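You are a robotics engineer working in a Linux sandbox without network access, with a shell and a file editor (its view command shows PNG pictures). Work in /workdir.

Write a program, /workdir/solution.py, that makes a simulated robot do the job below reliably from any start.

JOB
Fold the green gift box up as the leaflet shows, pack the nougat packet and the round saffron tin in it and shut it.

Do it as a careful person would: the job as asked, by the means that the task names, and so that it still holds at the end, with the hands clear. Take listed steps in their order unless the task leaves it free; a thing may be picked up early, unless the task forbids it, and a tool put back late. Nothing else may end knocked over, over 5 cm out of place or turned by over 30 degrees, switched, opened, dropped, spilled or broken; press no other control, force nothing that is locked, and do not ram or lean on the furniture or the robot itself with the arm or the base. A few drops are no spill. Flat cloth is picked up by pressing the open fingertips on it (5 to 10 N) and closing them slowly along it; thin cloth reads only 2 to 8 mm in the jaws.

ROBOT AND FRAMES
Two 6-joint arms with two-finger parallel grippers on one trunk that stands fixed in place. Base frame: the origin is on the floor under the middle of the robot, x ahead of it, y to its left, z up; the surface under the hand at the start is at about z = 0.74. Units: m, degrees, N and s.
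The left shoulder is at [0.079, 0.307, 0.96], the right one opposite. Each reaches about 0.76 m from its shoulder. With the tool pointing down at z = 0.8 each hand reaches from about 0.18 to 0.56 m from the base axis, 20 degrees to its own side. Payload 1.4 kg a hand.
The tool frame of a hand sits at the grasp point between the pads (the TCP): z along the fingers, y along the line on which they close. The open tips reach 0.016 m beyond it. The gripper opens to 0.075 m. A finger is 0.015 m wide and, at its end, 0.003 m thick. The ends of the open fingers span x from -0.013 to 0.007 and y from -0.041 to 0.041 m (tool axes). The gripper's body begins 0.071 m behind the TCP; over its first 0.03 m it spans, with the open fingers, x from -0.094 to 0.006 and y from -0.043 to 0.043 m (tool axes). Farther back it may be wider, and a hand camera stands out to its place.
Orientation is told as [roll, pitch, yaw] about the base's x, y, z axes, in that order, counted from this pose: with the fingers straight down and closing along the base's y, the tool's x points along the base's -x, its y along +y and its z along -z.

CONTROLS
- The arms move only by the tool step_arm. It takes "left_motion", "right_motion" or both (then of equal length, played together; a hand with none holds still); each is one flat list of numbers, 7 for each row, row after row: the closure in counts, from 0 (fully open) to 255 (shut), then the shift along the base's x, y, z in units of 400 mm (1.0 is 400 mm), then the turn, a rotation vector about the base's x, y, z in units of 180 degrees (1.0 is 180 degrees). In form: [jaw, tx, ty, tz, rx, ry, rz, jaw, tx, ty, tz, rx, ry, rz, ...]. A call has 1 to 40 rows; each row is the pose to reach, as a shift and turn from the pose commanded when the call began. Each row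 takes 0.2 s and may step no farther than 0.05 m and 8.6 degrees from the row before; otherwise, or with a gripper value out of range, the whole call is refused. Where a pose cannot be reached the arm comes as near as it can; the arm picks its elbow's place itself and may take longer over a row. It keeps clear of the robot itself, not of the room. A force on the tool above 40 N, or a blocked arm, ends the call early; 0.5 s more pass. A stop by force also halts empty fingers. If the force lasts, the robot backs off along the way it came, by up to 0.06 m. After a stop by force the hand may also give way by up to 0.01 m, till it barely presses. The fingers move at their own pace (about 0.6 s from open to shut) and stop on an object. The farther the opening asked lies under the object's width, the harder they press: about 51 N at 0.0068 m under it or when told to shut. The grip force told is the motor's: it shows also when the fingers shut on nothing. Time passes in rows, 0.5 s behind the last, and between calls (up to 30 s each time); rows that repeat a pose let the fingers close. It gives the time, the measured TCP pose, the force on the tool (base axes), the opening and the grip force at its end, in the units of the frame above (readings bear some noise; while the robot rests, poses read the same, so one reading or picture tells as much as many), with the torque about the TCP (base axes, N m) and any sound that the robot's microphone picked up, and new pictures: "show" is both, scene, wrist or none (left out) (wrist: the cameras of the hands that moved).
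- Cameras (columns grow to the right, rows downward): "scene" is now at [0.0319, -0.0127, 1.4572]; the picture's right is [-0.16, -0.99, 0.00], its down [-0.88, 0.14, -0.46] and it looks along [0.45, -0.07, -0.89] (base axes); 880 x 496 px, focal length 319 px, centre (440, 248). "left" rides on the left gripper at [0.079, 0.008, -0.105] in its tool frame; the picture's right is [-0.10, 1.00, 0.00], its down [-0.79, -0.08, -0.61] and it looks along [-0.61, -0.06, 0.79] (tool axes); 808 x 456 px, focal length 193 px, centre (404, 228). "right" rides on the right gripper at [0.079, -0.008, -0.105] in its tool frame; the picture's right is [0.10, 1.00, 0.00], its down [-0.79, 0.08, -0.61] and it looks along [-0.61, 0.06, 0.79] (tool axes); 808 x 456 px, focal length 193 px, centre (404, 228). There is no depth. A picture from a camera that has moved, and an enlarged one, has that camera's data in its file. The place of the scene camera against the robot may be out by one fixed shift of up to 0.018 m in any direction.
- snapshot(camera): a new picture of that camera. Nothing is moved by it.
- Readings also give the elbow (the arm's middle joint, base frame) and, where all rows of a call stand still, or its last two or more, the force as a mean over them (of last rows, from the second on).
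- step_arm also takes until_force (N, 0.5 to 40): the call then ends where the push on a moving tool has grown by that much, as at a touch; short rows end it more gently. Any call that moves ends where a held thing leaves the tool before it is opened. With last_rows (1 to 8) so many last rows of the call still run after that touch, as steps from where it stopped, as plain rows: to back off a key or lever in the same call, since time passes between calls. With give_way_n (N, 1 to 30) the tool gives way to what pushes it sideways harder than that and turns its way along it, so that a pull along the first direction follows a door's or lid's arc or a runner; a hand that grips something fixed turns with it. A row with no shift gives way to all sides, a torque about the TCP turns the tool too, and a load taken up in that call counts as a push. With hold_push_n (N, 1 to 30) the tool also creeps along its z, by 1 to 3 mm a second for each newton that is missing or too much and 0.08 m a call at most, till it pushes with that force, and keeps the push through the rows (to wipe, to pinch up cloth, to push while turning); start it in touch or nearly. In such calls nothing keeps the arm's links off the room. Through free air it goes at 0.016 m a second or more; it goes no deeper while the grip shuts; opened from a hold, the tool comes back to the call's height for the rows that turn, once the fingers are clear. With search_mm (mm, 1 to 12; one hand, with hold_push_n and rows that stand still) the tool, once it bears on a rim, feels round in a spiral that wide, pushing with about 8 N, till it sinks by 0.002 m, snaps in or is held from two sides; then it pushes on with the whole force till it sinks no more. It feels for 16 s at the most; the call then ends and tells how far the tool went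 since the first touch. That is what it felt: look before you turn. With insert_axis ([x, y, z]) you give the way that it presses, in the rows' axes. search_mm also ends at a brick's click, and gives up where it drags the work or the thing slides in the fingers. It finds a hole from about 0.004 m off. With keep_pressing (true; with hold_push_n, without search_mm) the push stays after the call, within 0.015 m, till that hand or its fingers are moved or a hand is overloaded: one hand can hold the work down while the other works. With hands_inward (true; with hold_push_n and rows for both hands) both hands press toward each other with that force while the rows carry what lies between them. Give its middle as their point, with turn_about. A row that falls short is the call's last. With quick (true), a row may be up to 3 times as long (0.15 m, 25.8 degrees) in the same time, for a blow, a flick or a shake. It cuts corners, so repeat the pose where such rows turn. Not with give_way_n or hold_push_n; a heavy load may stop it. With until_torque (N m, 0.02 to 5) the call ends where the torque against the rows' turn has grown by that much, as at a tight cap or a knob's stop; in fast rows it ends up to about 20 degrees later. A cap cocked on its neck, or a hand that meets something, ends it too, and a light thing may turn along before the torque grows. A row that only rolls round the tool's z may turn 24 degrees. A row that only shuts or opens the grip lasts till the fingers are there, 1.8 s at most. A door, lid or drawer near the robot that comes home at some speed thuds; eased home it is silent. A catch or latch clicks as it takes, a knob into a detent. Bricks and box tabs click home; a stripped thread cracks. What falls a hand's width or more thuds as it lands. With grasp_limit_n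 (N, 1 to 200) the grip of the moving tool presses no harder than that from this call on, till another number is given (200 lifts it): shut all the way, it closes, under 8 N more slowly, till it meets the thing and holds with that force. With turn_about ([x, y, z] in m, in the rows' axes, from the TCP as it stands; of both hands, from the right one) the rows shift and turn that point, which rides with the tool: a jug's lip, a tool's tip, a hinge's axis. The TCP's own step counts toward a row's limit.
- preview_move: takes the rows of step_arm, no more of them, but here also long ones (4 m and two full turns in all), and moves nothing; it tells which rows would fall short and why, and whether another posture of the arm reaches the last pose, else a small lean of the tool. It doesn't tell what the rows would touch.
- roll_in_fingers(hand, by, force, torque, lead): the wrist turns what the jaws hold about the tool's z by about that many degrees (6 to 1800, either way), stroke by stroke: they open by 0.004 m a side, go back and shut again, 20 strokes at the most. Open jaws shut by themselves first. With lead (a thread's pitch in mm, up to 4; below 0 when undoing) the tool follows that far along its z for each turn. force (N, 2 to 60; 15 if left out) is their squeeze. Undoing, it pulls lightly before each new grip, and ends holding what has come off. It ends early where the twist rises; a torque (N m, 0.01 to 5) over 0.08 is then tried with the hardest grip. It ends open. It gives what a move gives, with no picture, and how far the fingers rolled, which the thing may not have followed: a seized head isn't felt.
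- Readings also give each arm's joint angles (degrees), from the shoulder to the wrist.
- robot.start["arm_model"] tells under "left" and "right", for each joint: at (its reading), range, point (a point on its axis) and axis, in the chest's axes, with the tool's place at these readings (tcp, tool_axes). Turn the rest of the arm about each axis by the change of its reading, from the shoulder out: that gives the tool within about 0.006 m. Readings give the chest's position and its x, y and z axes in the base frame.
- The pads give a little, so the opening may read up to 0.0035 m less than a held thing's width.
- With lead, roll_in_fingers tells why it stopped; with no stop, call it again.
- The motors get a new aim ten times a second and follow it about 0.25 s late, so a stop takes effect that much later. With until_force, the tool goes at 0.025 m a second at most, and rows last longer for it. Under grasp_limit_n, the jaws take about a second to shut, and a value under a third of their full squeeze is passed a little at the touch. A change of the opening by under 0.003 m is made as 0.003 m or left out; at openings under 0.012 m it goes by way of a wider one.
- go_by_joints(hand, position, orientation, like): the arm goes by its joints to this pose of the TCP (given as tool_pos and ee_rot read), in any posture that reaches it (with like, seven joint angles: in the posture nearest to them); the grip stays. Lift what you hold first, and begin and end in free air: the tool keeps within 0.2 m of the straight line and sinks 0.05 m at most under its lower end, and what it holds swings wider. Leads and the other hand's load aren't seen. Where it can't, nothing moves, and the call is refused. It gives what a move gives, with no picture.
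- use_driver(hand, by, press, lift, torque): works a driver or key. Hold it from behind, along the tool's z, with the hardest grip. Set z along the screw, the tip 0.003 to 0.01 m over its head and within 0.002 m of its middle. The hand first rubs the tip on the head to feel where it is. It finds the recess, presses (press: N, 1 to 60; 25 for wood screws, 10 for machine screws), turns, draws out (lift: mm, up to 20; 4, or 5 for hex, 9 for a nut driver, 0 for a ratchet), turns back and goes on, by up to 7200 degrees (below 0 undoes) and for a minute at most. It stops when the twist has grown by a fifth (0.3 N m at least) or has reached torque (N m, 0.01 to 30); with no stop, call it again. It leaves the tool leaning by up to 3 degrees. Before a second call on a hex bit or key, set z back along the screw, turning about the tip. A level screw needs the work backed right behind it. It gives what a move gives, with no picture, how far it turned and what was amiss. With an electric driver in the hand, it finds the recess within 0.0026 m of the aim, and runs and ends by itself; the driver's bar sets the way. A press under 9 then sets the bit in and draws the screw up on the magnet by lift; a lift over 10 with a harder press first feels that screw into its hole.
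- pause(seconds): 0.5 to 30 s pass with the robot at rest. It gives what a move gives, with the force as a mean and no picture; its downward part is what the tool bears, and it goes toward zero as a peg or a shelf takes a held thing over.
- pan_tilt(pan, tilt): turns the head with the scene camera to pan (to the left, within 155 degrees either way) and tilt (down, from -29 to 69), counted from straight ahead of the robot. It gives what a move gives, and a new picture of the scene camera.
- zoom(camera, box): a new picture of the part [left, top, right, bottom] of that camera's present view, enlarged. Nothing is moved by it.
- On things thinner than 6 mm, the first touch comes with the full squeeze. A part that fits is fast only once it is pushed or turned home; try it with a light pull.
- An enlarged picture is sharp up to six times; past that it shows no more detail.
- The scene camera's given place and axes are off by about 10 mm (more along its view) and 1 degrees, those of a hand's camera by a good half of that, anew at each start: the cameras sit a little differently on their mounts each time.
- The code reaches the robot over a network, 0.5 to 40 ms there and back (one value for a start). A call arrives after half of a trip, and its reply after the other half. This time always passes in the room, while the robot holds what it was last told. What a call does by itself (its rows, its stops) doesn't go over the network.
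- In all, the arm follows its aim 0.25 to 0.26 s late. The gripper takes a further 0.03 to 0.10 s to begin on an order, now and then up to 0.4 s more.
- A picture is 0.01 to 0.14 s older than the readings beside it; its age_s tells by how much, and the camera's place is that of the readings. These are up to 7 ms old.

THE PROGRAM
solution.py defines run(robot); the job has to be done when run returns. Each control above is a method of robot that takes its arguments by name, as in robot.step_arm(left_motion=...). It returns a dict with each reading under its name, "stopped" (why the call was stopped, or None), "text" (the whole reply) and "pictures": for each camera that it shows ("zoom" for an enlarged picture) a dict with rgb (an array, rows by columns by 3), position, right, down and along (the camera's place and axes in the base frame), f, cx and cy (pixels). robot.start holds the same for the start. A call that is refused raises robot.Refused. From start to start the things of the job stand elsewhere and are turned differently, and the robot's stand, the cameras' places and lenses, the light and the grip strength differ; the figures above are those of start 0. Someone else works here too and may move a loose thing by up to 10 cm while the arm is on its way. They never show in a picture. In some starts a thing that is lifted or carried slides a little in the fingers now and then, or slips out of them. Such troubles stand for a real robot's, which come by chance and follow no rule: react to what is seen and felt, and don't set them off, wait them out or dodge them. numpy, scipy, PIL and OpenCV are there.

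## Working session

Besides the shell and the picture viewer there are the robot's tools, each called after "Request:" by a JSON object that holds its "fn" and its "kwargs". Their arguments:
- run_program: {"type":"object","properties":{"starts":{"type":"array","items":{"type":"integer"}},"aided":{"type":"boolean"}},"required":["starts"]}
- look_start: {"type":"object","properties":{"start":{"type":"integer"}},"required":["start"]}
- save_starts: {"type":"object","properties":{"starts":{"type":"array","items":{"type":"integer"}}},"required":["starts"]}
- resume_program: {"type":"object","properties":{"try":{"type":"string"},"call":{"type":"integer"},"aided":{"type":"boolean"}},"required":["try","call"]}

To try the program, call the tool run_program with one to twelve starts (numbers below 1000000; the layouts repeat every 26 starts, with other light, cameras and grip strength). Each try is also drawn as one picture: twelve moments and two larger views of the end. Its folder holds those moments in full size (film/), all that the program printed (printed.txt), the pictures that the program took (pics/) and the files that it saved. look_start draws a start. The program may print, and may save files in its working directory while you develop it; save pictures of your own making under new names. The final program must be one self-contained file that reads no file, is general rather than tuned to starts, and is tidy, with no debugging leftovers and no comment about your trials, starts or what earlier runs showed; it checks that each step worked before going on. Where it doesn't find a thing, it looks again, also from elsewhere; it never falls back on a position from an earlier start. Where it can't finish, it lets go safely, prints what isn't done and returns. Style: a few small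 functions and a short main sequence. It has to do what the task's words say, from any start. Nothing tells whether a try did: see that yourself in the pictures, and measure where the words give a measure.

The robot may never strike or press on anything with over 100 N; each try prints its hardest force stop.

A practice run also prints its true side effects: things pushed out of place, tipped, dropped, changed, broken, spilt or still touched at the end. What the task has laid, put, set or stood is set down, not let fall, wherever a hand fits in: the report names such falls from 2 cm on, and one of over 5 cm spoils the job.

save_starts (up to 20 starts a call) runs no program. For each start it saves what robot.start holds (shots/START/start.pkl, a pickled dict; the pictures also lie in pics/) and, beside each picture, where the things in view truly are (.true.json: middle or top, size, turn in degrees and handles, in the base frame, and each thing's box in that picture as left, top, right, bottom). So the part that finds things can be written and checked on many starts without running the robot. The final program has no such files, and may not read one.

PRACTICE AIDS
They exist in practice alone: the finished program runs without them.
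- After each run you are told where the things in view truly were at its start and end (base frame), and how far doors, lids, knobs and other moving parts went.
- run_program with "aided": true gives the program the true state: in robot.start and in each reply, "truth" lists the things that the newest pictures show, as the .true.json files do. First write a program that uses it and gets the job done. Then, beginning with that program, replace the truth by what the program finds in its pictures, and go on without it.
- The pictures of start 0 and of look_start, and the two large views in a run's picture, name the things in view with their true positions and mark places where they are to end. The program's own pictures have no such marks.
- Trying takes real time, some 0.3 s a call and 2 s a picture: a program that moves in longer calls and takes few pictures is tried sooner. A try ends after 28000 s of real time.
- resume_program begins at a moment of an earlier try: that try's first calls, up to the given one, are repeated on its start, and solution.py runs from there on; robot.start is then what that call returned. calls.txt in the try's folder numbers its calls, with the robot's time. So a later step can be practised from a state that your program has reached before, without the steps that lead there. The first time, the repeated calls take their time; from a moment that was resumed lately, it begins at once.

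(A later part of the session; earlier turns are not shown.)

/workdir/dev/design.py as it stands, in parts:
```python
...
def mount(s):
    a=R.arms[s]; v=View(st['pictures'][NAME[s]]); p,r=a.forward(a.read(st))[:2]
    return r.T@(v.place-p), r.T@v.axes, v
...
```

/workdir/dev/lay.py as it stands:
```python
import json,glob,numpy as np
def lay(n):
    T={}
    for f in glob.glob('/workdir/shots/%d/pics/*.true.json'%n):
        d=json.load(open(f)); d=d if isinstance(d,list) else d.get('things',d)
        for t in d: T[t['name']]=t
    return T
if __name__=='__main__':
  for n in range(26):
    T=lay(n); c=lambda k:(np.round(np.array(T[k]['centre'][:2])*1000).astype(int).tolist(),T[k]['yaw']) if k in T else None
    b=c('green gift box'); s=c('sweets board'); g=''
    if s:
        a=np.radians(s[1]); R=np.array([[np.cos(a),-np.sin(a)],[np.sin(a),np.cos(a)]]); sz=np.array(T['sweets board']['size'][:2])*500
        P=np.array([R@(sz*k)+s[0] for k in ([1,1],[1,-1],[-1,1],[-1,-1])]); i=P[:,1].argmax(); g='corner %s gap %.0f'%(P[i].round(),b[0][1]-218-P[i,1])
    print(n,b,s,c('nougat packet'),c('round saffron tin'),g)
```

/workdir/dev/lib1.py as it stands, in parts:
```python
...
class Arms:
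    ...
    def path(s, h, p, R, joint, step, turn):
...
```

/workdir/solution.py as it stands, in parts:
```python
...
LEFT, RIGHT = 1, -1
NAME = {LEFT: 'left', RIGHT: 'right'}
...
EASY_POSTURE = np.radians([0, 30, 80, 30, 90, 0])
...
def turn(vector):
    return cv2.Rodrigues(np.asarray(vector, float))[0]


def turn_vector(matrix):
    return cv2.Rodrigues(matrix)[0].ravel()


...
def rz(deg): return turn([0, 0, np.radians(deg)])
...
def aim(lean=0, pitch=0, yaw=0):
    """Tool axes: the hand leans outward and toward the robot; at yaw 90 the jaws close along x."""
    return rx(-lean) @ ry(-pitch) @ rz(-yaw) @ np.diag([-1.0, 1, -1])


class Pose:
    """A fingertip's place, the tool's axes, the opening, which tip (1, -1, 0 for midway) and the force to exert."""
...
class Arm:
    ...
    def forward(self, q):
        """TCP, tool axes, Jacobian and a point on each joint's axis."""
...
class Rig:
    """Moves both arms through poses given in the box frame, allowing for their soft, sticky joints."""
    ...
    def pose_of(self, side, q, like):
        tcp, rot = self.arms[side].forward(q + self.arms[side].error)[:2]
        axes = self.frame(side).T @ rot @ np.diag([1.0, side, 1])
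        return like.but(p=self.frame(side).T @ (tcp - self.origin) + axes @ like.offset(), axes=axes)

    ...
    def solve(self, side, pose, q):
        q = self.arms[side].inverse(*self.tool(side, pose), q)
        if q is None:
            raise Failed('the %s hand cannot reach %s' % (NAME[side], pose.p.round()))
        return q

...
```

```bash
cd /workdir && cat src/e_fold.py
```

```text
END = {'front': -1, 'back': 1}
# The way of a flat panel's edge as it is pried up: y, z and the panel's slope.
EAR_ARC = [(90 + 54 * cos(a), 54 * sin(a), a) for a in (0, 18, 28, 38, 48)]
FLAP_ARC = [(218.5, 0, 0), (215.5, 20, 5), (208, 36, 14), (199, 48, 22), (189, 57, 28)]
# By an ear's angle: how high it is pushed, and the hand's lean, pitch and yaw.
EAR_AIM = {'front': [(-60, 36, 0, 12, 90), (-30, 36, 10, 20, 90), (0, 36, 30, 20, 90), (35, 30, 40, 22, 70), (70, 25, 45, 20, 60),
                     (100, 23, 45, 15, 65), (115, 23, 40, 10, 65), (130, 23, 35, 0, 65), (142, 23, 25, 0, 65), (155, 23, 25, -10, 85)],
           'back': [(0, 18, 50, 8, 0), (35, 20, 50, 15, 0), (70, 22, 42, 28, 25), (100, 22, 40, 30, 35), (120, 22, 40, 28, 55),
                    (155, 22, 38, 28, 60)]}
# Rolling a side wall: the outer wall's angle, that of the two creases above it, the hand's lean and its force in y and z.
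ROLL = [(36, 12, 60, 0, 0), (50, 11, 60, -0.8, 0.5), (65, 16, 60, -1.3, 0.3), (80, 22, 55, -2, 0), (90, 30, 45, -2.5, -1),
        (90, 38, 36, -2.5, -2), (90, 45, 28, -2.5, -2.5), (90, 53, 20, -2, -3), (90, 62, 12, -1.5, -3.5), (90, 72, 5, -1, -3),
        (90, 82, 0, 0, -2)]


def keyed(x, table):
    table = np.array(table, float)
    return [np.interp(x, table[:, 0], column) for column in table.T[1:]]


def press(rig, side, pose, force):
    rig.move({side: [pose.but(by=[0, 0, 45]), pose.but(by=[0, 0, 12]), pose.but(by=[0, 0, -2]), pose.but(force=[0, 0, -force])]}, swing=True)


def lift(rig, side, by=70):
    rig.move({side: [rig.at(side).slack(), rig.at(side).slack().but(by=[0, 0, by])]}, hold=0)


def pinch(rig, side, force):
    rig.move({side: rig.at(side).but(grip=True, gap=3)}, hold=5, grasp_limit_n=force)
    if rig.width(side) < 1:
        raise Failed('the %s hand closed on nothing' % NAME[side])


def let_go(rig, side, gap, back):
    rig.move({side: rig.at(side).slack().but(grip=False, gap=gap)}, hold=3)
    rig.move({side: rig.at(side).back(back)}, hold=0, grasp_limit_n=200)


def slide(rig, x, y, yaw=0):
    """Draw the box over the table with two fingertips on its floor."""
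    goal = np.array([x, y, TABLE])
    for _ in range(4):
        way = rz(-rig.yaw) @ (goal - rig.origin)
        if np.linalg.norm(way) < 9 and abs(yaw - rig.yaw) < 4:
            break
        holds = [Pose([10, across, 3], aim(lean, 2, 90), 56) for across, lean in ((30, 28), (10, 24), (-10, 20), (-20, 10))]
        press(rig, LEFT, rig.choose(lambda hold: {LEFT: [hold, hold.but(by=way), hold.but(by=[0, 0, 70])]}, holds), 10)
        along = way / max(np.linalg.norm(way), 9)
        start = rig.at(LEFT).but(force=6 * along + [0, 0, -10])
        rig.move({LEFT: [start, start.turned(rz(1.2 * (yaw - rig.yaw)), np.zeros(3)).but(by=way)]}, step=10)
        rig.set_box(goal, yaw)
        lift(rig, LEFT)
        park(rig, LEFT)
        look(rig)


def pry(rig, side, x, arc, axes, push, gap, **bend):
    """Lift a flat panel's edge by a finger's friction till its crease keeps a bend, then get under it."""
    y = arc[0][0]
    edge = Pose([x, y + 1, 5 * abs(axes[2, 0])], axes, 70, 1)
    beside = edge.but(by=[0, 9, 0])
    above = [beside.but(by=[0, 0, 30]), beside.but(by=[0, 0, 8])]
    rising = [edge.but(by=[0, at - y, z], force=rx(slope) @ [0, -push, 0]) for at, z, slope in arc]
    rig.move({side: above}, swing=True, hold=0)
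    for down in (2.5, 4, 3, 5):
        rig.move({side: [beside.but(by=[0, 0, -3]), beside.but(force=[0, 0, -down]), edge.but(force=[0, -2.5, -down]),
                         edge.but(force=[0, -push, -down])]}, step=4)
        rig.move({side: rising[:2]}, step=6)
        T(rig, side, tag='up')  #D
        if rig.tip(side)[1] > rising[1].p[1] - 15:
            break
        rig.move({side: above}, hold=0)
    else:
        raise Failed('the finger keeps slipping off the edge')
    low = Pose([x, y + 14, 3], aim(44, 10), gap, 1)
    rig.move({side: rising[2:]}, step=6)
    T(rig, side, tag='top')  #D
    rig.move({side: [rising[-1].slack(), low.but(by=[0, 4, 30], axes=axes, gap=70), low.but(by=[0, 4, 14], gap=70),
                     low.but(by=[0, 4, 8]), low]}, hold=0)
    rig.expect(side, **bend)
    look(rig)
    rig.move({side: rig.at(side).but(p=[x, y - 15, 3])}, step=6, hold=0)


def ear_grip(wall, angle, ear=45):
    angles = {wall: angle, wall + ' ear': ear}
    return Pose(on(wall + ' ear', angles, END[wall] * 87, 123), placed(wall, angles)[0] @ aim(90 - ear, 7 - 7 * END[wall]), 3, grip=True)


def lift_by_ear(rig, side, wall):
    """Break a wall's crease by lifting one of its ears."""
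    pry(rig, side, END[wall] * 82, EAR_ARC, aim(7, 8), 8, 40, **{wall + '_ear': 12})
    rig.move({side: [rig.at(side).but(p=[END[wall] * 86, 124, 20]), ear_grip(wall, 0).but(gap=14, grip=False)]}, step=6)
    pinch(rig, side, 30)
    T(rig, side)  #D
    rig.move({side: [ear_grip(wall, a) for a in range(6, 49, 6)]})
    T(rig, side)  #D
    rig.move({side: [ear_grip(wall, a) for a in range(42, 20, -6)]})
    let_go(rig, side, 30, 50)
    rig.expect(side, **{wall + '_ear': 23})
    rig.expect(**{wall: 19})
    look(rig)


def wing_grip(angle, lid=0):
    wing = np.interp(angle + lid, [0, 21, 50, 70, 90, 110, 130, 170], [35, 25, 18, 8, 0, -8, -15, -22])
    angles = {'back': angle, 'lid': lid, 'wing': wing}
    return Pose(on('wing', angles, 184, 112), placed('lid', angles)[0] @ aim(90 - wing, -3), 3, grip=True)


def back_push(angle, force):
    along = ry(-np.interp(angle, [130, 160], [155, 172]))
    return Pose(on('back', {'back': angle}, 106, 25, -0.5), aim(15, -20, 90), force=along @ [0, 0, force])


def crease_back(rig, side):
    """One hand swings the lid and the back wall over by a wing; the other presses the crease so that the wall stands."""
    under = wing_grip(18).but(grip=False, gap=70, tip=1, p=[180, 110, 12])
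    rig.move({side: [under.but(by=[0, 45, 30]), under.but(by=[0, 40, 0]), under, wing_grip(21).but(grip=False, gap=40)]}, swing=True)
    pinch(rig, side, 200)
    rig.move({side: [wing_grip(a, (a - 20) / 5).but(force=ry(-a) @ [0, 0, a / 60]) for a in range(25, 81, 5)]
              + [wing_grip(88, 10).but(force=[-1, 0, -3.5])]})
    rig.expect(back=86, lid=12)
    T(rig, side)  #D
    holder = rig.at(-side).slack()
    rig.move({-side: [holder.but(by=by) for by in ([0, 0, 0], [0, 0, 12], [-4, 70, 14], [-15, 150, 20])]
              + [Pose([-20, 225, 45], aim(12, 20, 90)), Pose([50, 200, 80], aim(15, -10, 90))]}, hold=0)
    rig.move({side: [wing_grip(a, 14).but(force=[0, 0, -3.5]) for a in range(97, 133, 5)]})
    rig.expect(back=134, lid=10)
    rig.expect(side, wing=-18)
    rig.expect(-side, back_ear=0)
    look(rig)
    rig.move({-side: back_push(125, 0).but(by=[0, 0, 35])})
    T(rig, side)  #D
    steps = [(130, 0, 132, 14, -3), (138, 5, 138, 8, -2), (145, 10, 144, 0, 0), (150, 16, 148, -15, 0), (152, 20, 150, -35, 0),
             (154, 20, 150, -58, 0), (156, 20, 153, -25, 0)]
    rig.move({-side: [back_push(a, f) for a, f, *_ in steps],
              side: [wing_grip(a, lid).but(force=[0, 0, f]) for *_, a, lid, f in steps]}, step=6)
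    T(rig, side)  #D
    let_go(rig, side, 60, 25)
    rig.move({side: Pose([10, 190, 120], aim(65), 60)}, swing=True, hold=0)
    rig.move({-side: back_push(160, 24)}, hold=15)
    T(rig, side)  #D
    easing = [back_push(a, f) for a, f in ((150, 12), (140, 6), (125, 3), (110, 0), (95, 0))]
    rig.move({-side: easing + [Pose([108, 30, 66], aim(20, -6, 90))]}, step=6, hold=0)
    rig.move({-side: Pose([110, 200, 80], aim(15, 0, 90))}, hold=0)
    rig.expect(back=93, lid=-18)
    rig.expect(side, back_ear=-40, wing=-4)
    rig.expect(-side, back_ear=-40)
    park(rig, LEFT, RIGHT)
    look(rig)


def front_edge(angle):
    """A finger hooked on the front wall's raised edge."""
    deep, lean, pitch, push, raising = keyed(angle, [(15, 9, 28, 20, 4, 1), (30, 10, 30, 24, 4.5, 2), (50, 13, 34, 26, 3.5, 2)])
    axes = aim(lean, pitch, 90)
    return Pose(on('front', {'front': angle}, -116, 30, -1) + deep * axes[:, 2], axes, force=[push, 0, raising])


def front_push(angle, share=1):
    pitch, force, slant = keyed(angle, [(50, 28, 3, 0), (90, 8, 4, 0), (105, 3, 7, -3), (115, -1, 11, -5), (125, -4, 13, -5),
                                        (135, -3, 14, -2), (147, -2, 18, 5), (160, -1, 22, 10)])
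    spot = behind('front', {'front': angle}, -106, 42, aim(38, pitch, 90))
    return spot.but(force=ry(angle + slant) @ [0, 0, force * share])


def crease_front(rig, side):
    press(rig, -side, Pose([50, 25, 3], aim(33, 0, 90), 70), 22)
    look(rig)
    start = front_edge(15).slack().but(by=[-12, 0, 0])
    rig.move({side: [start.but(by=[-5, 15, 50]), start]}, swing=True)
    rig.move({side: [front_edge(a) for a in (15, 30, 42)]}, step=6)
    T(rig, side)  #D
    rig.move({side: [front_push(a) for a in range(55, 106, 10)]}, step=7)
    T(rig, side)  #D
    rig.move({side: [front_push(a) for a in (110, 115, 120, 125, 135, 141, 147, 153, 158)]}, step=7, hold=8)
    T(rig, side)  #D
    easing = [front_push(a, max(0, a - 95) / 120) for a in range(150, 84, -13)]
    rig.move({side: easing + [easing[-1].but(by=[-12, 0, 0])]}, step=6)
    rig.move({side: rig.at(side).back(70)}, hold=0)
    rig.expect(front=92)
    for s in NAME:
        rig.expect(s, front_ear=-40)
    lift(rig, -side)
    park(rig, LEFT, RIGHT)
    look(rig)


def ear_push(wall, ear, force):
    angles = {wall: 92 + np.interp(ear, [0, 40, 90, 150], [0, 4, 0, -8]), wall + ' ear': ear}
    height, *slant = keyed(ear, EAR_AIM[wall])
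    spot = behind(wall + ' ear', angles, END[wall] * (56.5 + height), 129, aim(*slant))
    return spot.but(force=placed(wall + ' ear', angles)[0] @ [0, 0, force])


def fold_ear(rig, side, wall):
    """Sweep an ear far in, so that it springs back to about square."""
    if wall == 'back':
        path = [Pose([108, 112, 15], aim(50, 3)), Pose([85, 122, 16], aim(50, 5))]
    else:
        path = [ear_push(wall, e, max(0, 0.4 + e / 100)) for e in range(-60, 0, 15)]
    path += [ear_push(wall, e, 0.4 + e / 100) for e in range(0, 151, 15)]
    rig.move({side: Pose([0, 220, 100], aim(45, 10, 20))}, swing=True, hold=0)
    rig.move({side: [path[0].back(65), path[0]]}, swing=True)
    rig.expect(side, **{wall + '_ear': 82})
    rig.move({side: path[1:]}, step=8, hold=2)
    T(rig, side)  #D
    rig.move({side: [ear_push(wall, e, max(0, e - 90) / 60) for e in (135, 120, 100, 80, 65)]}, step=10, hold=0)
    rig.move({side: rig.at(side).back(70)}, hold=0)
    look(rig)


def ear_top(wall, angle):
    pitch = {'front': 8, 'back': 32}[wall] + END[wall] * (angle - 85)
    return Pose(on(wall + ' ear', {wall: angle, wall + ' ear': 88}, END[wall] * 84, 122), aim(0, pitch), 3, grip=True)


def square(rig, side, wall):
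    """Set a wall upright by its folded ear."""
    take = ear_top(wall, 76).but(grip=False, gap=34, by=[0, 3, 0])
    rig.move({side: [take.back(55), take]}, swing=True)
    pinch(rig, side, 10)
    rig.move({side: [ear_top(wall, 85), ear_top(wall, 92), ear_top(wall, 97).but(force=[-END[wall] * 2, 0, -2])]}, step=4, hold=3)
    T(rig, side)  #D
    rig.move({side: ear_top(wall, 90)}, hold=0)
    let_go(rig, side, 30, 55)


def under_outer(angle, force):
    return Pose(on('outer', {'outer': angle}, -3, 145, -2), aim(54, 14), force=rx(angle) @ [0, 0, force])


def over_inner(outer, curl, lean, push, down):
    tip = on('inner', {'outer': outer, 'top': curl, 'inner': curl}, -6, 197, -1)
    gap = (96.5 - tip[1]) / cos(lean) if outer == 90 else np.interp(outer, [40, 80], [0, 44])
    return Pose(tip, aim(lean, np.interp(lean, [30, 60], [28, 16])), gap, -1, [0, push, down])


def roll_side(rig, side):
    """Stand a side wall up and roll it over the ears, ending with both its layers in the jaws."""
    pry(rig, side, 0, FLAP_ARC, aim(15, 15), 7, 0, top=14)
    rig.move({side: [Pose([-3, 192, 24], aim(50, 12)), Pose([-3, 165, 17], aim(52, 14)), under_outer(16, 0)]}, step=7)
    rig.move({side: [under_outer(a, f) for a, f in ((25, 2), (35, 3), (50, 3), (65, 2), (80, 2), (90, 2))]}, step=5)
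    T(rig, side)  #D
    rig.move({side: [under_outer(a, 0) for a in (70, 50, 38)] + [over_inner(*ROLL[0])]}, step=8)
    rig.expect(side, outer=90, top=80, inner=100, front_ear=90, back_ear=90)
    rig.move({side: [over_inner(*step) for step in ROLL[1:6]]}, step=7)
    T(rig, side)  #D
    rig.move({side: [over_inner(*step) for step in ROLL[6:]]}, step=7)
    T(rig, side)  #D
    seated = Pose([-6, 85.5, 14], aim(-4, 26), 17, -1, [0, 6, 0])
    rig.move({side: [Pose([-6, 74, 17], aim(0, 26), 24, -1, [0, 1, -1]), Pose([-6, 80, 14], aim(-3, 26), 21, -1, [0, 4, 0]), seated]},
             step=4, hold=2)
    rig.move({side: seated.but(gap=10, force=[0, 2, -2], grip=True)}, hold=6, grasp_limit_n=22)
    T(rig, side)  #D


def click_side(rig, side):
    """Tip the gripped wall till its tabs click into the floor."""
    rig.move({side: rig.at(side).but(force=[0, 0, -10])})
    rig.move({-side: [rig.at(-side).slack(), rig.at(-side).back(95)]}, hold=0)
    park(rig, -side)
    for lean in (-10, -17, -24):
        rig.move({side: rig.at(side).but(axes=aim(lean, 26), gap=10 - 0.4 * lean, force=[0, 0, -14])}, step=4, hold=2)
        if 'click' in rig.reply['text']:
            break
    else:
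        raise Failed('the tabs of the %s wall did not click' % NAME[side])
    rig.move({side: rig.at(side).but(axes=aim(0, 26), gap=10, force=[0, 0, -2])}, step=4, hold=0)


def draw_to(rig, side, x, y):
    """Draw the box to a new place by the gripped side wall and leave it there."""
    held = rig.at(side)
    rig.set_box([x, y, TABLE], 0)
    rig.move({side: held}, hold=2)
    let_go(rig, side, 35, 70)
    park(rig, side)
    look(rig)
```

```bash
cd /workdir && cat dev/h.py dev/x1.py dev/s3.py b.sh; cat dev/dry.py
```

```text
# ---- development harness
import pickle, os, sys, traceback, time
np.set_printoptions(precision=1, suppress=True, linewidth=220)
OUT = []; TRUE = {}; LAST = {}; DRY = False
def LOG(*a):
    if not DRY: open('log.txt', 'a').write(' '.join(map(str, a)) + '\n')
class Count:
    def __init__(s, r): s.r = r; s.n = 0; s.start = r.start; s.Refused = getattr(r, 'Refused', KeyError); s.last = None
    def __getattr__(s, k):
        def f(**a):
            s.n += 1; s.last = r = getattr(s.r, k)(**a)
            ex = [l for l in r['text'].split('\n') if not l.startswith(('clock', 'left_', 'right_', 'chest', 'head', 'left joints', 'right joints', 'stops so far'))]
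            if ex and k in ('step_arm', 'pause'): LOG('  !%d' % s.n, str(ex)[:160])
            return r
        return f
def I(v): return '(' + ','.join('%d' % round(x) for x in v) + ')'
def key(name):
    w = name.split()[3:]; s = {'left': 1, 'right': -1}.get(w[0], 0); w = ' '.join(w[1:] if s else w)
    return s, {'front wall': 'front', 'back wall': 'back', 'tuck flap': 'tuck', 'outer wall': 'outer', 'wall top': 'top', 'inner wall': 'inner', 'lid wing': 'wing'}.get(w, w)
def short(k): return {1: 'L', -1: 'R', 0: ''}[k[0]] + {'front': 'FW', 'back': 'BW', 'lid': 'LID', 'tuck': 'TK', 'front ear': 'fe', 'back ear': 'be', 'outer': 'ow', 'top': 'tp', 'inner': 'iw', 'wing': 'wg'}[k[1]]
def news(A, origin, yaw, folds={}):
    o = []; r = A.robot.last
    for t in r.get('truth') or []:
        TRUE[t['name']] = t
        if t['name'] == 'green gift box':
            d = np.array(t['centre']) * 1000 - origin - [0, 0, 1]; dy = t['yaw'] + 90 - yaw
            if np.abs(d).max() > 1.6 or abs(dy) > 1 or t['tilt']: o.append('box%s%.0f' % (I(d), dy) + (' tilt %s' % t['tilt'] if t['tilt'] else ''))
        elif 'now' in t and t['name'].startswith('green'):
            k = key(t['name']); bad = k in folds and abs(folds[k] - t['now']) > 6
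            if abs(t['now'] - LAST.get(k, 0)) > 2.5 or bad: LAST[k] = t['now']; o.append(short(k) + '=%.0f' % t['now'] + ('[%.0f]' % folds[k] if bad else ''))
    return ' '.join(sorted(o))
def tips(A): return ' '.join('%s%s w%.0f' % (NAME[s][0], I(A.tip(s) - A.at(s).p), A.width(s)) for s in NAME if A.at(s) and abs(A.at(s).p[1]) < 245)
def T(A, cam=None, tag=''):
    if DRY: return
    o = ''
    if PEEK and 'truth' in A.robot.start: A.robot.snapshot(camera=NAME.get(cam, 'scene')); o = news(A, A.origin, A.yaw)
    f = sys._getframe(1); LOG('T%d' % A.robot.n, f.f_code.co_name, tag, o, '|', tips(A))
PEEK = True
def LOOKED(A, view, count, origin, yaw, folds):
    f = sys._getframe(2)
    LOG('L%d' % A.robot.n, f.f_code.co_name, 'n%d' % count, 'moved%s%.0f' % (I((origin - A.origin)[:2]), yaw - A.yaw), news(A, origin, yaw, folds), '|', tips(A))
    p = next(iter(A.robot.last['pictures'].values()))
    pickle.dump(dict(pic={**p, 'rgb': cv2.imencode('.png', p['rgb'])[1]}, cam=(view.place, view.axes), before=(A.origin, A.yaw, dict(A.folds)), after=(origin, yaw, folds), truth=A.robot.last.get('truth'), where=f.f_code.co_name), open('look%03d.pkl' % A.robot.n, 'wb'))
def pack(o):
    if type(o).__name__ in ('Arm', 'Pose', 'View'): return ('@', type(o).__name__, pack({k: v for k, v in vars(o).items() if k not in ('rgb', 'green', 'bare')}))
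    if isinstance(o, dict): return {k: pack(v) for k, v in o.items()}
    return o
def unpack(o):
    if isinstance(o, tuple) and len(o) == 3 and isinstance(o[0], str) and o[0] == '@':
        x = object.__new__(globals()[o[1]]); vars(x).update(unpack(o[2])); return x
    if isinstance(o, dict): return {k: unpack(v) for k, v in o.items()}
    return o
def stages(robot, todo, resume=None):
    if resume:
        d = unpack(pickle.load(open('/workdir/runs/%s/%s.pkl' % resume, 'rb')))
        A = object.__new__(Rig); A.robot = Count(robot); A.reply = robot.start; A.robot.n = d.pop('n'); vars(A).update(d)
    else: A = Rig(Count(robot))
    if DRY: A.origin = np.array(robot.BOX)
    t0 = time.time()
    for f in todo:
        try: f(A)
        except Failed as e:
            m = 'FAILED %s: %s %s' % (f.__name__, str(e)[:110], ['%s:%d' % (f.name, f.lineno) for f in traceback.extract_tb(e.__traceback__)][1:-1])
            if DRY: print(m, file=sys.stderr); park(A, LEFT, RIGHT); continue
            print(m); LOG(m); return
        if not DRY: pickle.dump(pack({**{k: v for k, v in vars(A).items() if k not in ('robot', 'reply')}, 'n': A.robot.n}), open(f.__name__ + '.pkl', 'wb'))
        LOG('==', f.__name__, A.robot.n, '%.0fs' % (time.time() - t0))
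    print('done')
X = float(os.environ.get('X', 395)); SB = int(os.environ.get('SB', RIGHT))
Y = float(os.environ.get('Y', 130))
TWO = Pose([0, 0, 3], aim(0, 10), 70)
def front_ear(A):
    press(A, LEFT, Pose([0, 55, 3], aim(25, 2, 90), 60), 20); look(A)
    lift_by_ear(A, RIGHT, 'front'); lift(A, LEFT, 20); park(A, RIGHT)
def front(A): crease_front(A, RIGHT)
ACROSS = Pose([10, 45, 3], aim(30, 2, 90), 56)
def back_ear(A):
    slide(A, 400, Y)
    press(A, RIGHT, ACROSS, 20); look(A)
    lift_by_ear(A, LEFT, 'back'); lift(A, RIGHT); park(A, LEFT, RIGHT)
def back(A):
    press(A, LEFT, Pose([-8, 40, 3], aim(0, 20, 90)), 20); look(A)
    crease_back(A, RIGHT)
def ears(A):
    for s in (LEFT, RIGHT):
        press(A, -s, Pose([4, 42, 3], aim(36, 2, 90), 52), 16); look(A)
        fold_ear(A, s, 'back'); fold_ear(A, s, 'front')
        if s == LEFT: lift(A, -s); park(A, LEFT, RIGHT)
def right(A):
    square(A, RIGHT, 'back'); square(A, RIGHT, 'front'); park(A, RIGHT); look(A)
    roll_side(A, RIGHT); click_side(A, RIGHT); draw_to(A, RIGHT, 385, 75)
def left(A):
    press(A, RIGHT, Pose([0, 35, 3], aim(30, 3, 90), 48), 18); look(A)
    roll_side(A, LEFT); click_side(A, LEFT); draw_to(A, LEFT, 385, 100)
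def setup(A):
    find_blank(A); calibrate(A, [LEFT], VIEWS[:3])
    for i, w in enumerate((400, 260)):
        v = glance(A, np.array([430, -260, 750.]), 780) if i == 0 else glance(A, np.array([t for t in A.robot.last.get('truth') or [] if t['name'] == 'nougat packet'][0]['centre']) * 1000, 400) if not DRY else 0
        if not DRY: pickle.dump(dict(pic=A.robot.last['pictures']['zoom'], cam=(v.place, v.axes), truth=A.robot.last.get('truth')), open('board%d.pkl' % i, 'wb'))
    slide(A, 406, max(Y, A.origin[1] - 60))
    calibrate(A, [LEFT, RIGHT], VIEWS[1:]); look(A)
ALL = [setup, front_ear, front, back_ear, back, ears, right, left]
def run(robot):
    stages(robot, ALL[:1])

def thing(A, name):
    t = TRUE.get(name, {'centre': [0.385, -0.315, 0.756], 'yaw': -75})
    return np.array(t['centre']) * 1000, t['yaw']

def pack_item(A, name, width, y, squeeze, s=RIGHT):
    r = A.robot.snapshot(camera='scene'); TRUE.update({t['name']: t for t in r.get('truth') or []})
    centre, yaw = thing(A, name)
    turns = [(s * (yaw - A.yaw) + 90) % 180 - 90] if 'nougat' in name else [0, -45, -90]
    takes = [Pose(A.frame(s).T @ (centre - A.origin) + [0, 0, -1], rz(t) @ aim(0, pitch), 75) for pitch in (18, 10, 2) for t in turns]
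    take = A.choose(lambda p: {s: [p, p.but(by=[0, 0, 70])]}, takes)
    put = Pose([3, s * y, 10.5], aim(0, 18), width - 4, grip=True)
    A.move({s: [take.but(by=[0, 0, 70]), take.but(by=[0, 0, 25]), take]}, swing=True); T(A, s)
    A.move({s: take.but(gap=width - 4, grip=True)}, hold=7, grasp_limit_n=squeeze); T(A, s)
    A.move({s: [A.at(s).but(by=[0, 0, 70]), put.but(by=[0, 0, 75])]}, step=16); T(A, s)
    A.move({s: [put.but(by=[0, 0, 12]), put.but(force=[0, 0, -1])]}, step=8); T(A, s)
    A.move({s: put.but(grip=False, gap=A.width(s) + 6)}, hold=4)
    A.move({s: A.at(s).back(90)}, hold=0); park(A, s)
    r = A.robot.snapshot(camera='scene'); TRUE.update({t['name']: t for t in r.get('truth') or []}); print(name, thing(A, name)[0] - A.origin, thing(A, name)[1])

def pack_both(A):
    pack_item(A, 'nougat packet', 52, 30, 4)
    pack_item(A, 'round saffron tin', 52, -30, 8)

LID = 2
def lid_hand(side):
    return (60, -90) if side == LEFT else (80, 90)

def lid_hold(side, lid, **more):
    lean, yaw = lid_hand(side)
    return Pose(on('lid', {'back': 90, 'lid': lid}, 168, 62), ry(-max(lid, -6)) @ aim(lean, 0, yaw), 3, grip=True).but(**more)

def push_over(panel, x, y, lean, yaw, fold, lid=LID, force=0):
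    """The front finger on the panel's outer face, the other just behind the lid."""
    angles = {'back': 90, 'lid': lid, panel: fold}
    spot, (rot, shift) = on(panel, angles, x, y, -2.5), placed('lid', angles)
    return Pose(spot, ry(-lid) @ aim(lean, 0, yaw), max(0, (spot - shift) @ rot[:, 2] + 1), -np.sign(yaw), placed(panel, angles)[0] @ [0, 0, force])

def braced(A, s, path, down=3):
    """The path of one hand, while the other stays put and takes up its sideways force."""
    return {s: path, -s: [A.at(-s).but(force=[-p.force[0], p.force[1], -down]) for p in path]}

def fold_flat(A, s, force, *spot):
    start = push_over(*spot, -20)
    A.move({s: [start.back(60), start, push_over(*spot, 0)]}, swing=True)
    for angles, share in (((0, 15, 30), 1.1), ((45, 60), 1), ((75, 90), 1), ((105, 120, 135), 1)):
        A.move(braced(A, s, [push_over(*spot, a, force=force * share) for a in angles]), step=6); T(A, s, tag=angles[-1])
    A.move(braced(A, s, [push_over(*spot, 150).but(grip=True)]), hold=0, grasp_limit_n=200)
    A.move({s: push_over(*spot, 172).but(grip=True)}, hold=8); T(A, s)
    if A.width(s) < 3: raise Failed('wing slipped')

def unhand(A, s, *spot, lid=LID):
    A.move({s: [push_over(*spot, fold, lid) for fold in range(160, 80, -15)]}, step=6)
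    A.move({s: A.at(s).back(70)}, hold=0); T(A, s)

def wing(side): return ('wing', 168, 111, *lid_hand(side))

def wings(A):
    take = lid_hold(LEFT, -20, grip=False, gap=50)
    A.move({LEFT: [take.back(78).but(by=[-6, 0, 0]), take]}, swing=True); pinch(A, LEFT, 30); T(A, LEFT)
    A.move({LEFT: [lid_hold(LEFT, a, force=[0, 0, -3]) for a in (-20, -12, -4, LID)]}, step=6); card(lid=LID); T(A, sync=True)
    fold_flat(A, RIGHT, 4.5, *wing(RIGHT)); card(RIGHT, wing=170)
    A.move({RIGHT: A.at(RIGHT).but(force=[0, 0, -3])})
    let_go(A, LEFT, 40, 85); T(A, sync=True)
    fold_flat(A, LEFT, 4.5, *wing(LEFT))
    unhand(A, LEFT, *wing(LEFT)); card(LEFT, wing=97); park(A, LEFT)
    A.move({RIGHT: [push_over(*wing(RIGHT), 172, a).but(grip=True, force=ry(-a) @ [0, 0, -3]) for a in (12, 20, 28, 35)]}, step=6); card(lid=35); T(A, sync=True)

def astride(lid, fold, slack=0, push=0, down=0):
    """Jaws astride the lid's front edge, the front tip on the tuck flap and the rear one on the lid."""
    angles = {'back': 90, 'lid': lid, 'tuck': fold}
    pitch = max(0, lid + fold / 2 - 90)
    front, rear = on('tuck', angles, 260, 0, -1), on('lid', angles, 200, 0, -1)
    normal = ry(-lid) @ [1, 0, 0]
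    gap = max(10, (rear - front) @ normal / cos(lid - pitch) - 2 + slack)
    return Pose(front, aim(22, pitch, 90), gap, -1, placed('tuck', angles)[0] @ [0, 0, push] - [0, 0, down])

def shut(A, s=LEFT):
    start = astride(35, -15)
    A.move({s: [start.but(by=[0, 0, 55]), start, astride(35, 0)]}, swing=True); T(A, s)
    for angles in ((0, 15, 30), (45, 60), (75, 90), (100, 108)):
        A.move(braced(A, s, [astride(35, a, 6, np.interp(a, [0, 30, 110], [8, 8, 7.5])) for a in angles], 1), step=6); T(A, s, tag=angles[-1])
    A.move(braced(A, s, [astride(35, 116, 0, 7), astride(35, 116, 0, 0, 2)], 1), step=6, hold=3); T(A, s)
    if LAST.get('green gift box tuck flap', 110) < 103: raise Failed('tuck')
    unhand(A, -s, *wing(-s), lid=35); card(wing=97)
    A.move({s: [astride(a, 116, down=f) for a, f in ((42, 2.5), (50, 3), (57, 3))]}, step=6); T(A, s)
    A.move({s: [astride(a, 116, down=3.5) for a in (64, 70)]}, step=6); T(A, s)
    def on_lid(lid, gap, pitch, down): return Pose(on('lid', {'back': 90, 'lid': lid}, 194, 4, -1), aim(22, pitch, 90), gap, 1, [0, 0, -down])
    A.move({s: [on_lid(72, 48, 32, 5), on_lid(76, 66, 20, 6)]}, step=6); T(A, s)
    A.move({s: [on_lid(a, 70, 15, f) for a, f in ((83, 7), (90, 9), (90, 16))]}, step=6, hold=4); T(A, s)
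    A.move({s: [A.at(s).but(force=(0, 0, 0)), A.at(s).but(force=(0, 0, 0), by=[0, 0, 80])]}, step=5); T(A, s); park(A, s); A.robot.pause(seconds=20); T(A)
#!/bin/bash
cd /workdir; cat src/a_arm.py src/b_card.py src/c_see.py src/d_find.py dev/h.py src/e_fold.py dev/x1.py > solution.py; python3 -m py_compile solution.py
import sys; sys.path.insert(0,'/workdir')
import pickle, solution as S, numpy as np, io,contextlib,os
class Fake:
    def __init__(s,b): s.start=pickle.load(open('/workdir/shots/0/start.pkl','rb')); s.BOX=b
    def __getattr__(s,n): return lambda **k: dict(s.start, pictures={'zoom':0}, text='clock heard: click, click', stopped=None, truth=[], left_grip_width=0.004, right_grip_width=0.004)
os.chdir('/tmp'); S.DRY=True
sys.path.insert(0,'/workdir/dev'); import col
pl=S.Rig.plan
def where():
    f=sys._getframe(3); return '%s:%d<%s:%d'%(f.f_code.co_name,f.f_lineno,f.f_back.f_code.co_name,f.f_back.f_lineno)
def plan(A,paths,step,swing):
    out=pl(A,paths,step,swing); n=len(next(iter(out.values()))); worst={}
    def note(k,v,lim):
        if v<lim and v<worst.get(k,(99,))[0]: worst[k]=(v,i)
    for i in list(range(0,n,2))+[n-1]:
        qs={s:(out[s][i][0] if s in out else A.arms[s].wanted) for s in S.NAME}
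        ps={s:(out[s][i][1] if s in out else A.arms[s].pose) for s in S.NAME}
        ff={s:(0 if ps[s] is None else A.arms[s].forward(qs[s])[2][:3].T@A.frame(s)@ps[s].force/S.STIFFNESS) for s in qs}
        sp={s:A.arms[s].spheres(q+ff[s]) for s,q in qs.items()}
        for s in out:
            a=A.arms[s]; note(S.NAME[s][0]+'lead',130-np.linalg.norm(a.forward(qs[s]+ff[s])[0]-a.forward(qs[s])[0]),0)
        d=np.linalg.norm(sp[1][0][:,None]-sp[-1][0],axis=2)-sp[1][1][:,None]-sp[-1][1]; a,b=np.unravel_index(d.argmin(),d.shape)
        note('LR(%d,%d)'%(a,b) if 0 else 'LR',d.min(),12)
        for s in out:
            a=A.arms[s]; m=np.degrees(np.abs(a.limits-(qs[s]+ff[s])[:,None]).min(1)); note(S.NAME[s][0]+'J%d'%(m.argmin()+1),m.min(),5)
            c,r=sp[s]; note(S.NAME[s][0]+'trunk',(np.linalg.norm(np.maximum(c[:,[0,2]]-[160,875],0),axis=1)-r).min(),5)
            q,p=out[s][i]; sw=swing and p is paths[s][0]
            if CHK:
                for h in col.chk(A.pose_of(s,q,p),S.half(A.folds,s),S.half(A.folds,-s),lim=7 if sw else 3).replace(' ear','_ear').split():
                    k,v=h.split(':')
                    if (sw and i>0) or '/f' not in k: note(S.NAME[s][0]+('*' if sw else ' ')+k,float(v),99)
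    if worst: print('  ',where(),' '.join('%s=%.0f@%d/%d'%(k,*v,n) for k,v in worst.items()),file=sys.stderr)
    return out
S.look=S.glance=lambda *a,**k:None
def cal(A,sides,views):
    for s in sides:
        for w in views: A.move({s:S.Pose(w[:3],S.aim(*w[3:]))},swing=True)
        S.park(A,s)
S.calibrate=cal; S.find_blank=lambda A:S.park(A,1,-1)
CHK=os.environ.get('CHK','1')=='1'; S.Rig.plan=plan
for b in ([[345,50,740.]] if len(sys.argv)<2 else [[*([385]*(',' not in a)),*map(float,a.split(',')),740.] for a in sys.argv[1:]]):
    print(b,file=sys.stderr)
    try:
        with contextlib.redirect_stdout(io.StringIO()): S.run(Fake(b))
        print('ok',file=sys.stderr)
    except S.Failed as e:
        import traceback; print('FAIL',e,[(f.name,f.lineno) for f in traceback.extract_tb(e.__traceback__)][3:-3],file=sys.stderr)
```

```bash
cd /workdir && ls runs/110_start8 runs/110_start8/pics | head -70; cat > dev/c3.py <<'E'
import sys; sys.path.insert(0,'/workdir')
import pickle, glob, numpy as np, solution as S
from solution import *
def fit(rig, shots, origin0, yaw0, sp0, mount=(5,0.01)):
    spread = np.r_[sp0, np.tile(np.r_[[0.045] * 6, [mount[0]] * 3, [mount[1]] * 3], 2)]
    def unpack(x):
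        x = x * spread
        return origin0 + [*x[:2], 0], yaw0 + x[2], {LEFT: x[3:15], RIGHT: x[15:]}
    def misses(x):
        (origin, yaw, errors), out = unpack(x), [x]
        for side, q, shift, tilt, place, axes in shots:
            tcp, rot = rig.arms[side].forward(q + errors[side][:6])[:2]
            out += [tcp + rot @ (shift + errors[side][6:9]) - origin - rz(yaw) @ place,
                    230 * turn_vector(rot @ turn(errors[side][9:]) @ tilt @ (rz(yaw) @ axes).T)]
        return np.concatenate(out)
    f = least_squares(misses, np.zeros(len(spread)), loss='soft_l1', f_scale=2)
    return unpack(f.x), f
class R: pass
if __name__=='__main__':
  for d in sys.argv[1:]:
    st=int(d.split('start')[1]); r=R(); r.start=pickle.load(open('shots/%d/start.pkl'%st,'rb')); rig=Rig(r)
    shots=pickle.load(open(sorted(glob.glob(d+'/shots2*.pkl'))[-1],'rb'))
    L=pickle.load(open(sorted(glob.glob(d+'/look*.pkl'))[-2],'rb'))
    t=[t for t in L['truth'] if t['name']=='green gift box'][0]; O=np.array([*(np.array(t['centre'][:2])*1000),740]); Y=t['yaw']+90
    res={}
    for nm,(o,y,sp) in dict(free=(L['after'][0],L['after'][1],[20,20,1.5]),true=(O,Y,[.3,.3,.2])).items():
        (o,y,e),f=fit(rig,shots,o,y,sp); res[nm]=(o,y,e)
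        print(d,nm,o-O,round(y-Y,1),'cost %.1f'%f.cost,np.sqrt((f.fun[27:].reshape(-1, 6) ** 2).mean(0)))
        for s in NAME: print('   ',np.degrees(e[s][:6]),e[s][6:9],np.degrees(e[s][9:]))
    for s in NAME:
        out=[]
        for pose in (Pose([0,40,3],aim(30,2,90)),Pose([-82,145,3],aim(7,8)),Pose([0,218,3],aim(15,15)),Pose([184,112,20],aim(60,-3)),Pose([0,90,30],aim(0,26)),Pose([60,110,170],aim(70,0,90))):
            rig.origin,rig.yaw,e=res['free']; rig.arms[s].error=e[s][:6]
            try: q=rig.solve(s,pose,EASY_POSTURE)
            except Failed: continue
            rig.origin,rig.yaw,e=res['true']; rig.arms[s].error=e[s][:6]
            out.append(str(rig.pose_of(s,q,pose).p-pose.p))
        print('  ',NAME[s],*out)
E
python3 dev/c3.py runs/110_start4 runs/110_start8 runs/110_start15
```

```text
runs/110_start8:
board0.pkl
board1.pkl
calls.txt
film
film.png
log.txt
look002.pkl
look003.pkl
look008.pkl
look015.pkl
look020.pkl
look021.pkl
look048.pkl
look049.pkl
pics
printed.txt
setup.pkl
shots24.pkl
shots3.pkl
solution.py

runs/110_start8/pics:
000_left.json
000_left.png
000_right.json
000_right.png
000_scene.json
000_scene.png
002_scene.json
002_scene.png
003_zoom.json
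003_zoom.png
004_left.json
004_left.png
005_left.json
005_left.png
007_left.json
007_left.png
010_zoom.json
010_zoom.png
011_zoom.json
011_zoom.png
012_zoom.json
012_zoom.png
019_zoom.json
019_zoom.png
026_zoom.json
026_zoom.png
027_zoom.json
027_zoom.png
028_left.json
028_left.png
029_left.json
029_left.png
031_left.json
031_left.png
032_left.json
032_left.png
034_left.json
034_left.png
035_left.json
035_left.png
037_left.json
037_left.png
038_left.json
038_left.png
040_left.json
040_left.png
041_left.json
runs/110_start4 free [-5.   8.7  0. ] 1.4 cost 80.2 [1.3 1.3 1.2 0.9 0.8 1.2]
    [-1.9 -0.5  0.9  1.4 -0.2 -1.6] [ 2.5 -4.6 -5.1] [ 0.6 -0.   0.2]
    [ 1.1 -0.7  1.3 -2.3 -0.9  1.6] [2.1 4.2 0.8] [ 0.5  0.6 -0. ]
runs/110_start4 true [-0.4  0.4  0. ] 0.5 cost 114.0 [2.2 1.7 1.3 0.9 0.8 1.1]
    [-0.8  0.4 -1.   2.2 -0.2 -1.4] [ 2.6 -4.5 -2.3] [0.6 0.  0.2]
    [ 0.2 -1.3  2.3 -2.7 -0.9  1.6] [2.3 4.  0.2] [ 0.5  0.5 -0. ]
   left [-1.  -0.1  1. ] [0.3 1.8 1.2] [-0.7  3.3  0.9] [-0.3 -0.5  1.9]
   right [ 0.4 -0.6  0.1] [-0.1 -0.  -0.1] [-1.1 -0.8 -0.1] [ 0.5 -0.4 -0.1] [-0.8 -1.3 -0.8]
runs/110_start8 free [-9.6  3.1  0. ] 1.2 cost 65.9 [0.9 1.  1.2 0.6 0.7 1. ]
    [-1.  -0.2  0.5  2.2 -0.1  1.8] [-1.1  2.  14.8] [-0.3 -0.1 -0.1]
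    [ 0.4 -0.1  0.8  0.9  0.5 -0.6] [ 13.8   0.7 -10.5] [ 0.9  0.  -0.1]
runs/110_start8 true [-4.5 -0.1  0. ] 0.7 cost 115.4 [1.4 1.4 1.2 0.6 0.8 1.1]
    [-0.6  0.6 -1.1  2.9 -0.1  1.8] [-1.1  2.  16.9] [-0.2 -0.1 -0.2]
    [-0.2  0.   0.6  1.   0.5 -0.7] [ 13.7   0.6 -10.3] [ 0.9  0.1 -0.1]
   left [-0.5 -0.4  0.5] [-0.   0.8  0.7] [-0.9  2.6  0.4] [-0.4 -0.6  1.1]
   right [-0.1  0.1  0. ] [-0.2 -0.1  0.1] [-0.2  0.2  0. ] [-0.3  0.1  0. ] [-0.1  0.4  0.2]
runs/110_start15 free [ 8.3 -2.   0. ] 0.0 cost 59.7 [0.9 1.  1.1 0.7 0.9 0.9]
    [-1.1 -0.  -0.4 -1.4 -2.1  0.9] [2.1 1.2 2.4] [-0.3 -0.5 -0.1]
    [ 0.4 -0.4  0.7 -3.   1.5 -5.5] [ 4.6  2.3 -6.8] [ 0.7 -0.1 -0.3]
runs/110_start15 true [4. 0. 0.] 0.3 cost 97.1 [1.1 1.2 1.4 0.7 0.9 0.9]
    [-1.4 -0.7  0.8 -1.9 -2.1  0.8] [1.9 1.  1.2] [-0.3 -0.5 -0.1]
    [ 0.9 -0.6  1.  -3.1  1.6 -5.3] [ 4.8  2.5 -7.2] [ 0.7 -0.1 -0.3]
   left [ 0.4  0.2 -0.1] [-0.2 -0.6 -0.4] [ 0.4 -2.1 -0.1] [ 0.2  0.5 -0.7]
   right [ 0.2 -0.1 -0.2] [ 0.5  0.3 -0.2] [ 0.5 -0.3 -0.2] [ 0.5 -0.1 -0.1] [ 0.2 -0.7 -0.6]
```

```bash
cd /workdir && python3 - <<'E'
import pickle,cv2,numpy as np
rows=[]
for s in (4,8,15):
    r=[]
    for i in (0,1):
        d=pickle.load(open('runs/110_start%d/board%d.pkl'%(s,i),'rb')); im=d['pic']['rgb']; r.append(cv2.resize(im,(640,360)))
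        print(s,i,im.shape,d['pic']['f'],[(t['name'],t['centre'],t.get('yaw')) for t in d['truth'] if not t['name'].startswith('green')])
    rows.append(np.hstack(r))
cv2.imwrite('/tmp/b.png',np.vstack(rows)[...,::-1])
E
python3 dev/lay.py | head -30
```

```text
4 0 (496, 880, 3) 937.9 [('nougat packet', [0.39, -0.328, 0.756], -135.0), ('round saffron tin', [0.325, -0.262, 0.756], -135.0), ('sweets board', [0.356, -0.294, 0.744], -135.0)]
4 1 (496, 880, 3) 1821.3 [('nougat packet', [0.39, -0.328, 0.756], -135.0), ('round saffron tin', [0.325, -0.262, 0.756], -135.0), ('sweets board', [0.356, -0.294, 0.744], -135.0)]
8 0 (496, 880, 3) 936.5 [('nougat packet', [0.455, -0.159, 0.756], -31.0), ('round saffron tin', [0.407, -0.238, 0.756], -31.0), ('sweets board', [0.431, -0.2, 0.744], -31.0)]
8 1 (496, 880, 3) 1823.9 [('nougat packet', [0.455, -0.159, 0.756], -31.0), ('round saffron tin', [0.407, -0.238, 0.756], -31.0), ('sweets board', [0.431, -0.2, 0.744], -31.0)]
15 0 (496, 880, 3) 934.5 [('nougat packet', [0.539, -0.248, 0.756], 72.0), ('round saffron tin', [0.627, -0.277, 0.756], 72.0), ('sweets board', [0.584, -0.263, 0.744], 72.0)]
15 1 (496, 880, 3) 1815.0 [('nougat packet', [0.539, -0.248, 0.756], 72.0), ('round saffron tin', [0.627, -0.277, 0.756], 72.0), ('sweets board', [0.584, -0.263, 0.744], 72.0)]
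0 ([345, 50], -90.0) ([339, -327], -75.0) ([385, -315], -75.0) ([296, -338], -75.0) corner [ 414. -240.] gap 72
1 ([395, 150], -90.0) ([436, -246], 154.0) ([414, -289], 154.0) ([456, -206], 154.0) corner [ 419. -132.] gap 64
2 ([395, 50], -90.0) ([492, -366], -141.0) ([522, -403], -141.0) ([464, -331], -141.0) corner [ 483. -251.] gap 83
3 ([345, 200], -90.0) None ([398, -141], 9.0) ([413, -233], 9.0) 
4 ([295, 100], -90.0) None ([390, -328], -135.0) ([325, -262], -135.0) 
5 ([395, 250], -90.0) None ([516, -189], -166.0) ([492, -99], -166.0) 
6 ([345, 100], -90.0) ([428, -318], -55.0) ([468, -291], -55.0) ([391, -344], -55.0) corner [ 469. -210.] gap 92
7 ([395, 100], -90.0) ([403, -280], -4.0) ([407, -232], -4.0) ([400, -325], -4.0) corner [ 345. -181.] gap 63
8 ([445, 200], -90.0) None ([455, -159], -31.0) ([407, -238], -31.0) 
9 ([295, 150], -90.0) ([297, -259], -37.0) ([326, -221], -37.0) ([270, -295], -37.0) corner [ 302. -144.] gap 76
10 ([445, 250], -90.0) None ([529, -126], 44.0) ([593, -193], 44.0) 
11 ([395, 150], -90.0) ([462, -233], -174.0) ([467, -281], -174.0) ([457, -188], -174.0) corner [ 517. -132.] gap 64
12 ([345, 200], -90.0) None ([434, -145], 9.0) ([448, -237], 9.0) 
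13 ([395, 100], -90.0) None ([498, -268], -31.0) ([450, -348], -31.0) 
14 ([345, 100], -90.0) ([332, -281], -171.0) ([340, -329], -171.0) ([325, -237], -171.0) corner [ 381. -177.] gap 59
15 ([445, 150], -90.0) ([584, -263], 72.0) ([539, -248], 72.0) ([627, -277], 72.0) corner [ 514. -172.] gap 104
16 ([445, 100], -90.0) None ([535, -274], -22.0) ([501, -360], -22.0) 
17 ([345, 150], -90.0) None ([435, -248], -102.0) ([344, -228], -102.0) 
18 ([392, 163], -89.0) None ([411, -302], -174.0) ([401, -210], -174.0) 
19 ([445, 50], -90.0) ([501, -328], 67.0) ([457, -309], 67.0) ([542, -346], 67.0) corner [ 439. -231.] gap 63
20 ([395, 50], -90.0) ([446, -359], 172.0) ([439, -407], 172.0) ([452, -315], 172.0) corner [ 395. -256.] gap 88
21 ([445, 250], -90.0) None ([486, -131], 55.0) ([562, -185], 55.0) 
22 ([345, 200], -90.0) ([347, -210], -163.0) ([361, -256], -163.0) ([334, -167], -163.0) corner [ 381. -100.] gap 82
23 ([395, 250], -90.0) None ([423, -114], -77.0) ([332, -134], -77.0) 
24 ([445, 200], -90.0) None ([477, -162], -2.0) ([474, -255], -2.0) 
25 ([295, 50], -90.0) ([324, -361], -150.0) ([348, -402], -150.0) ([301, -322], -150.0) corner [ 333. -246.] gap 78
```

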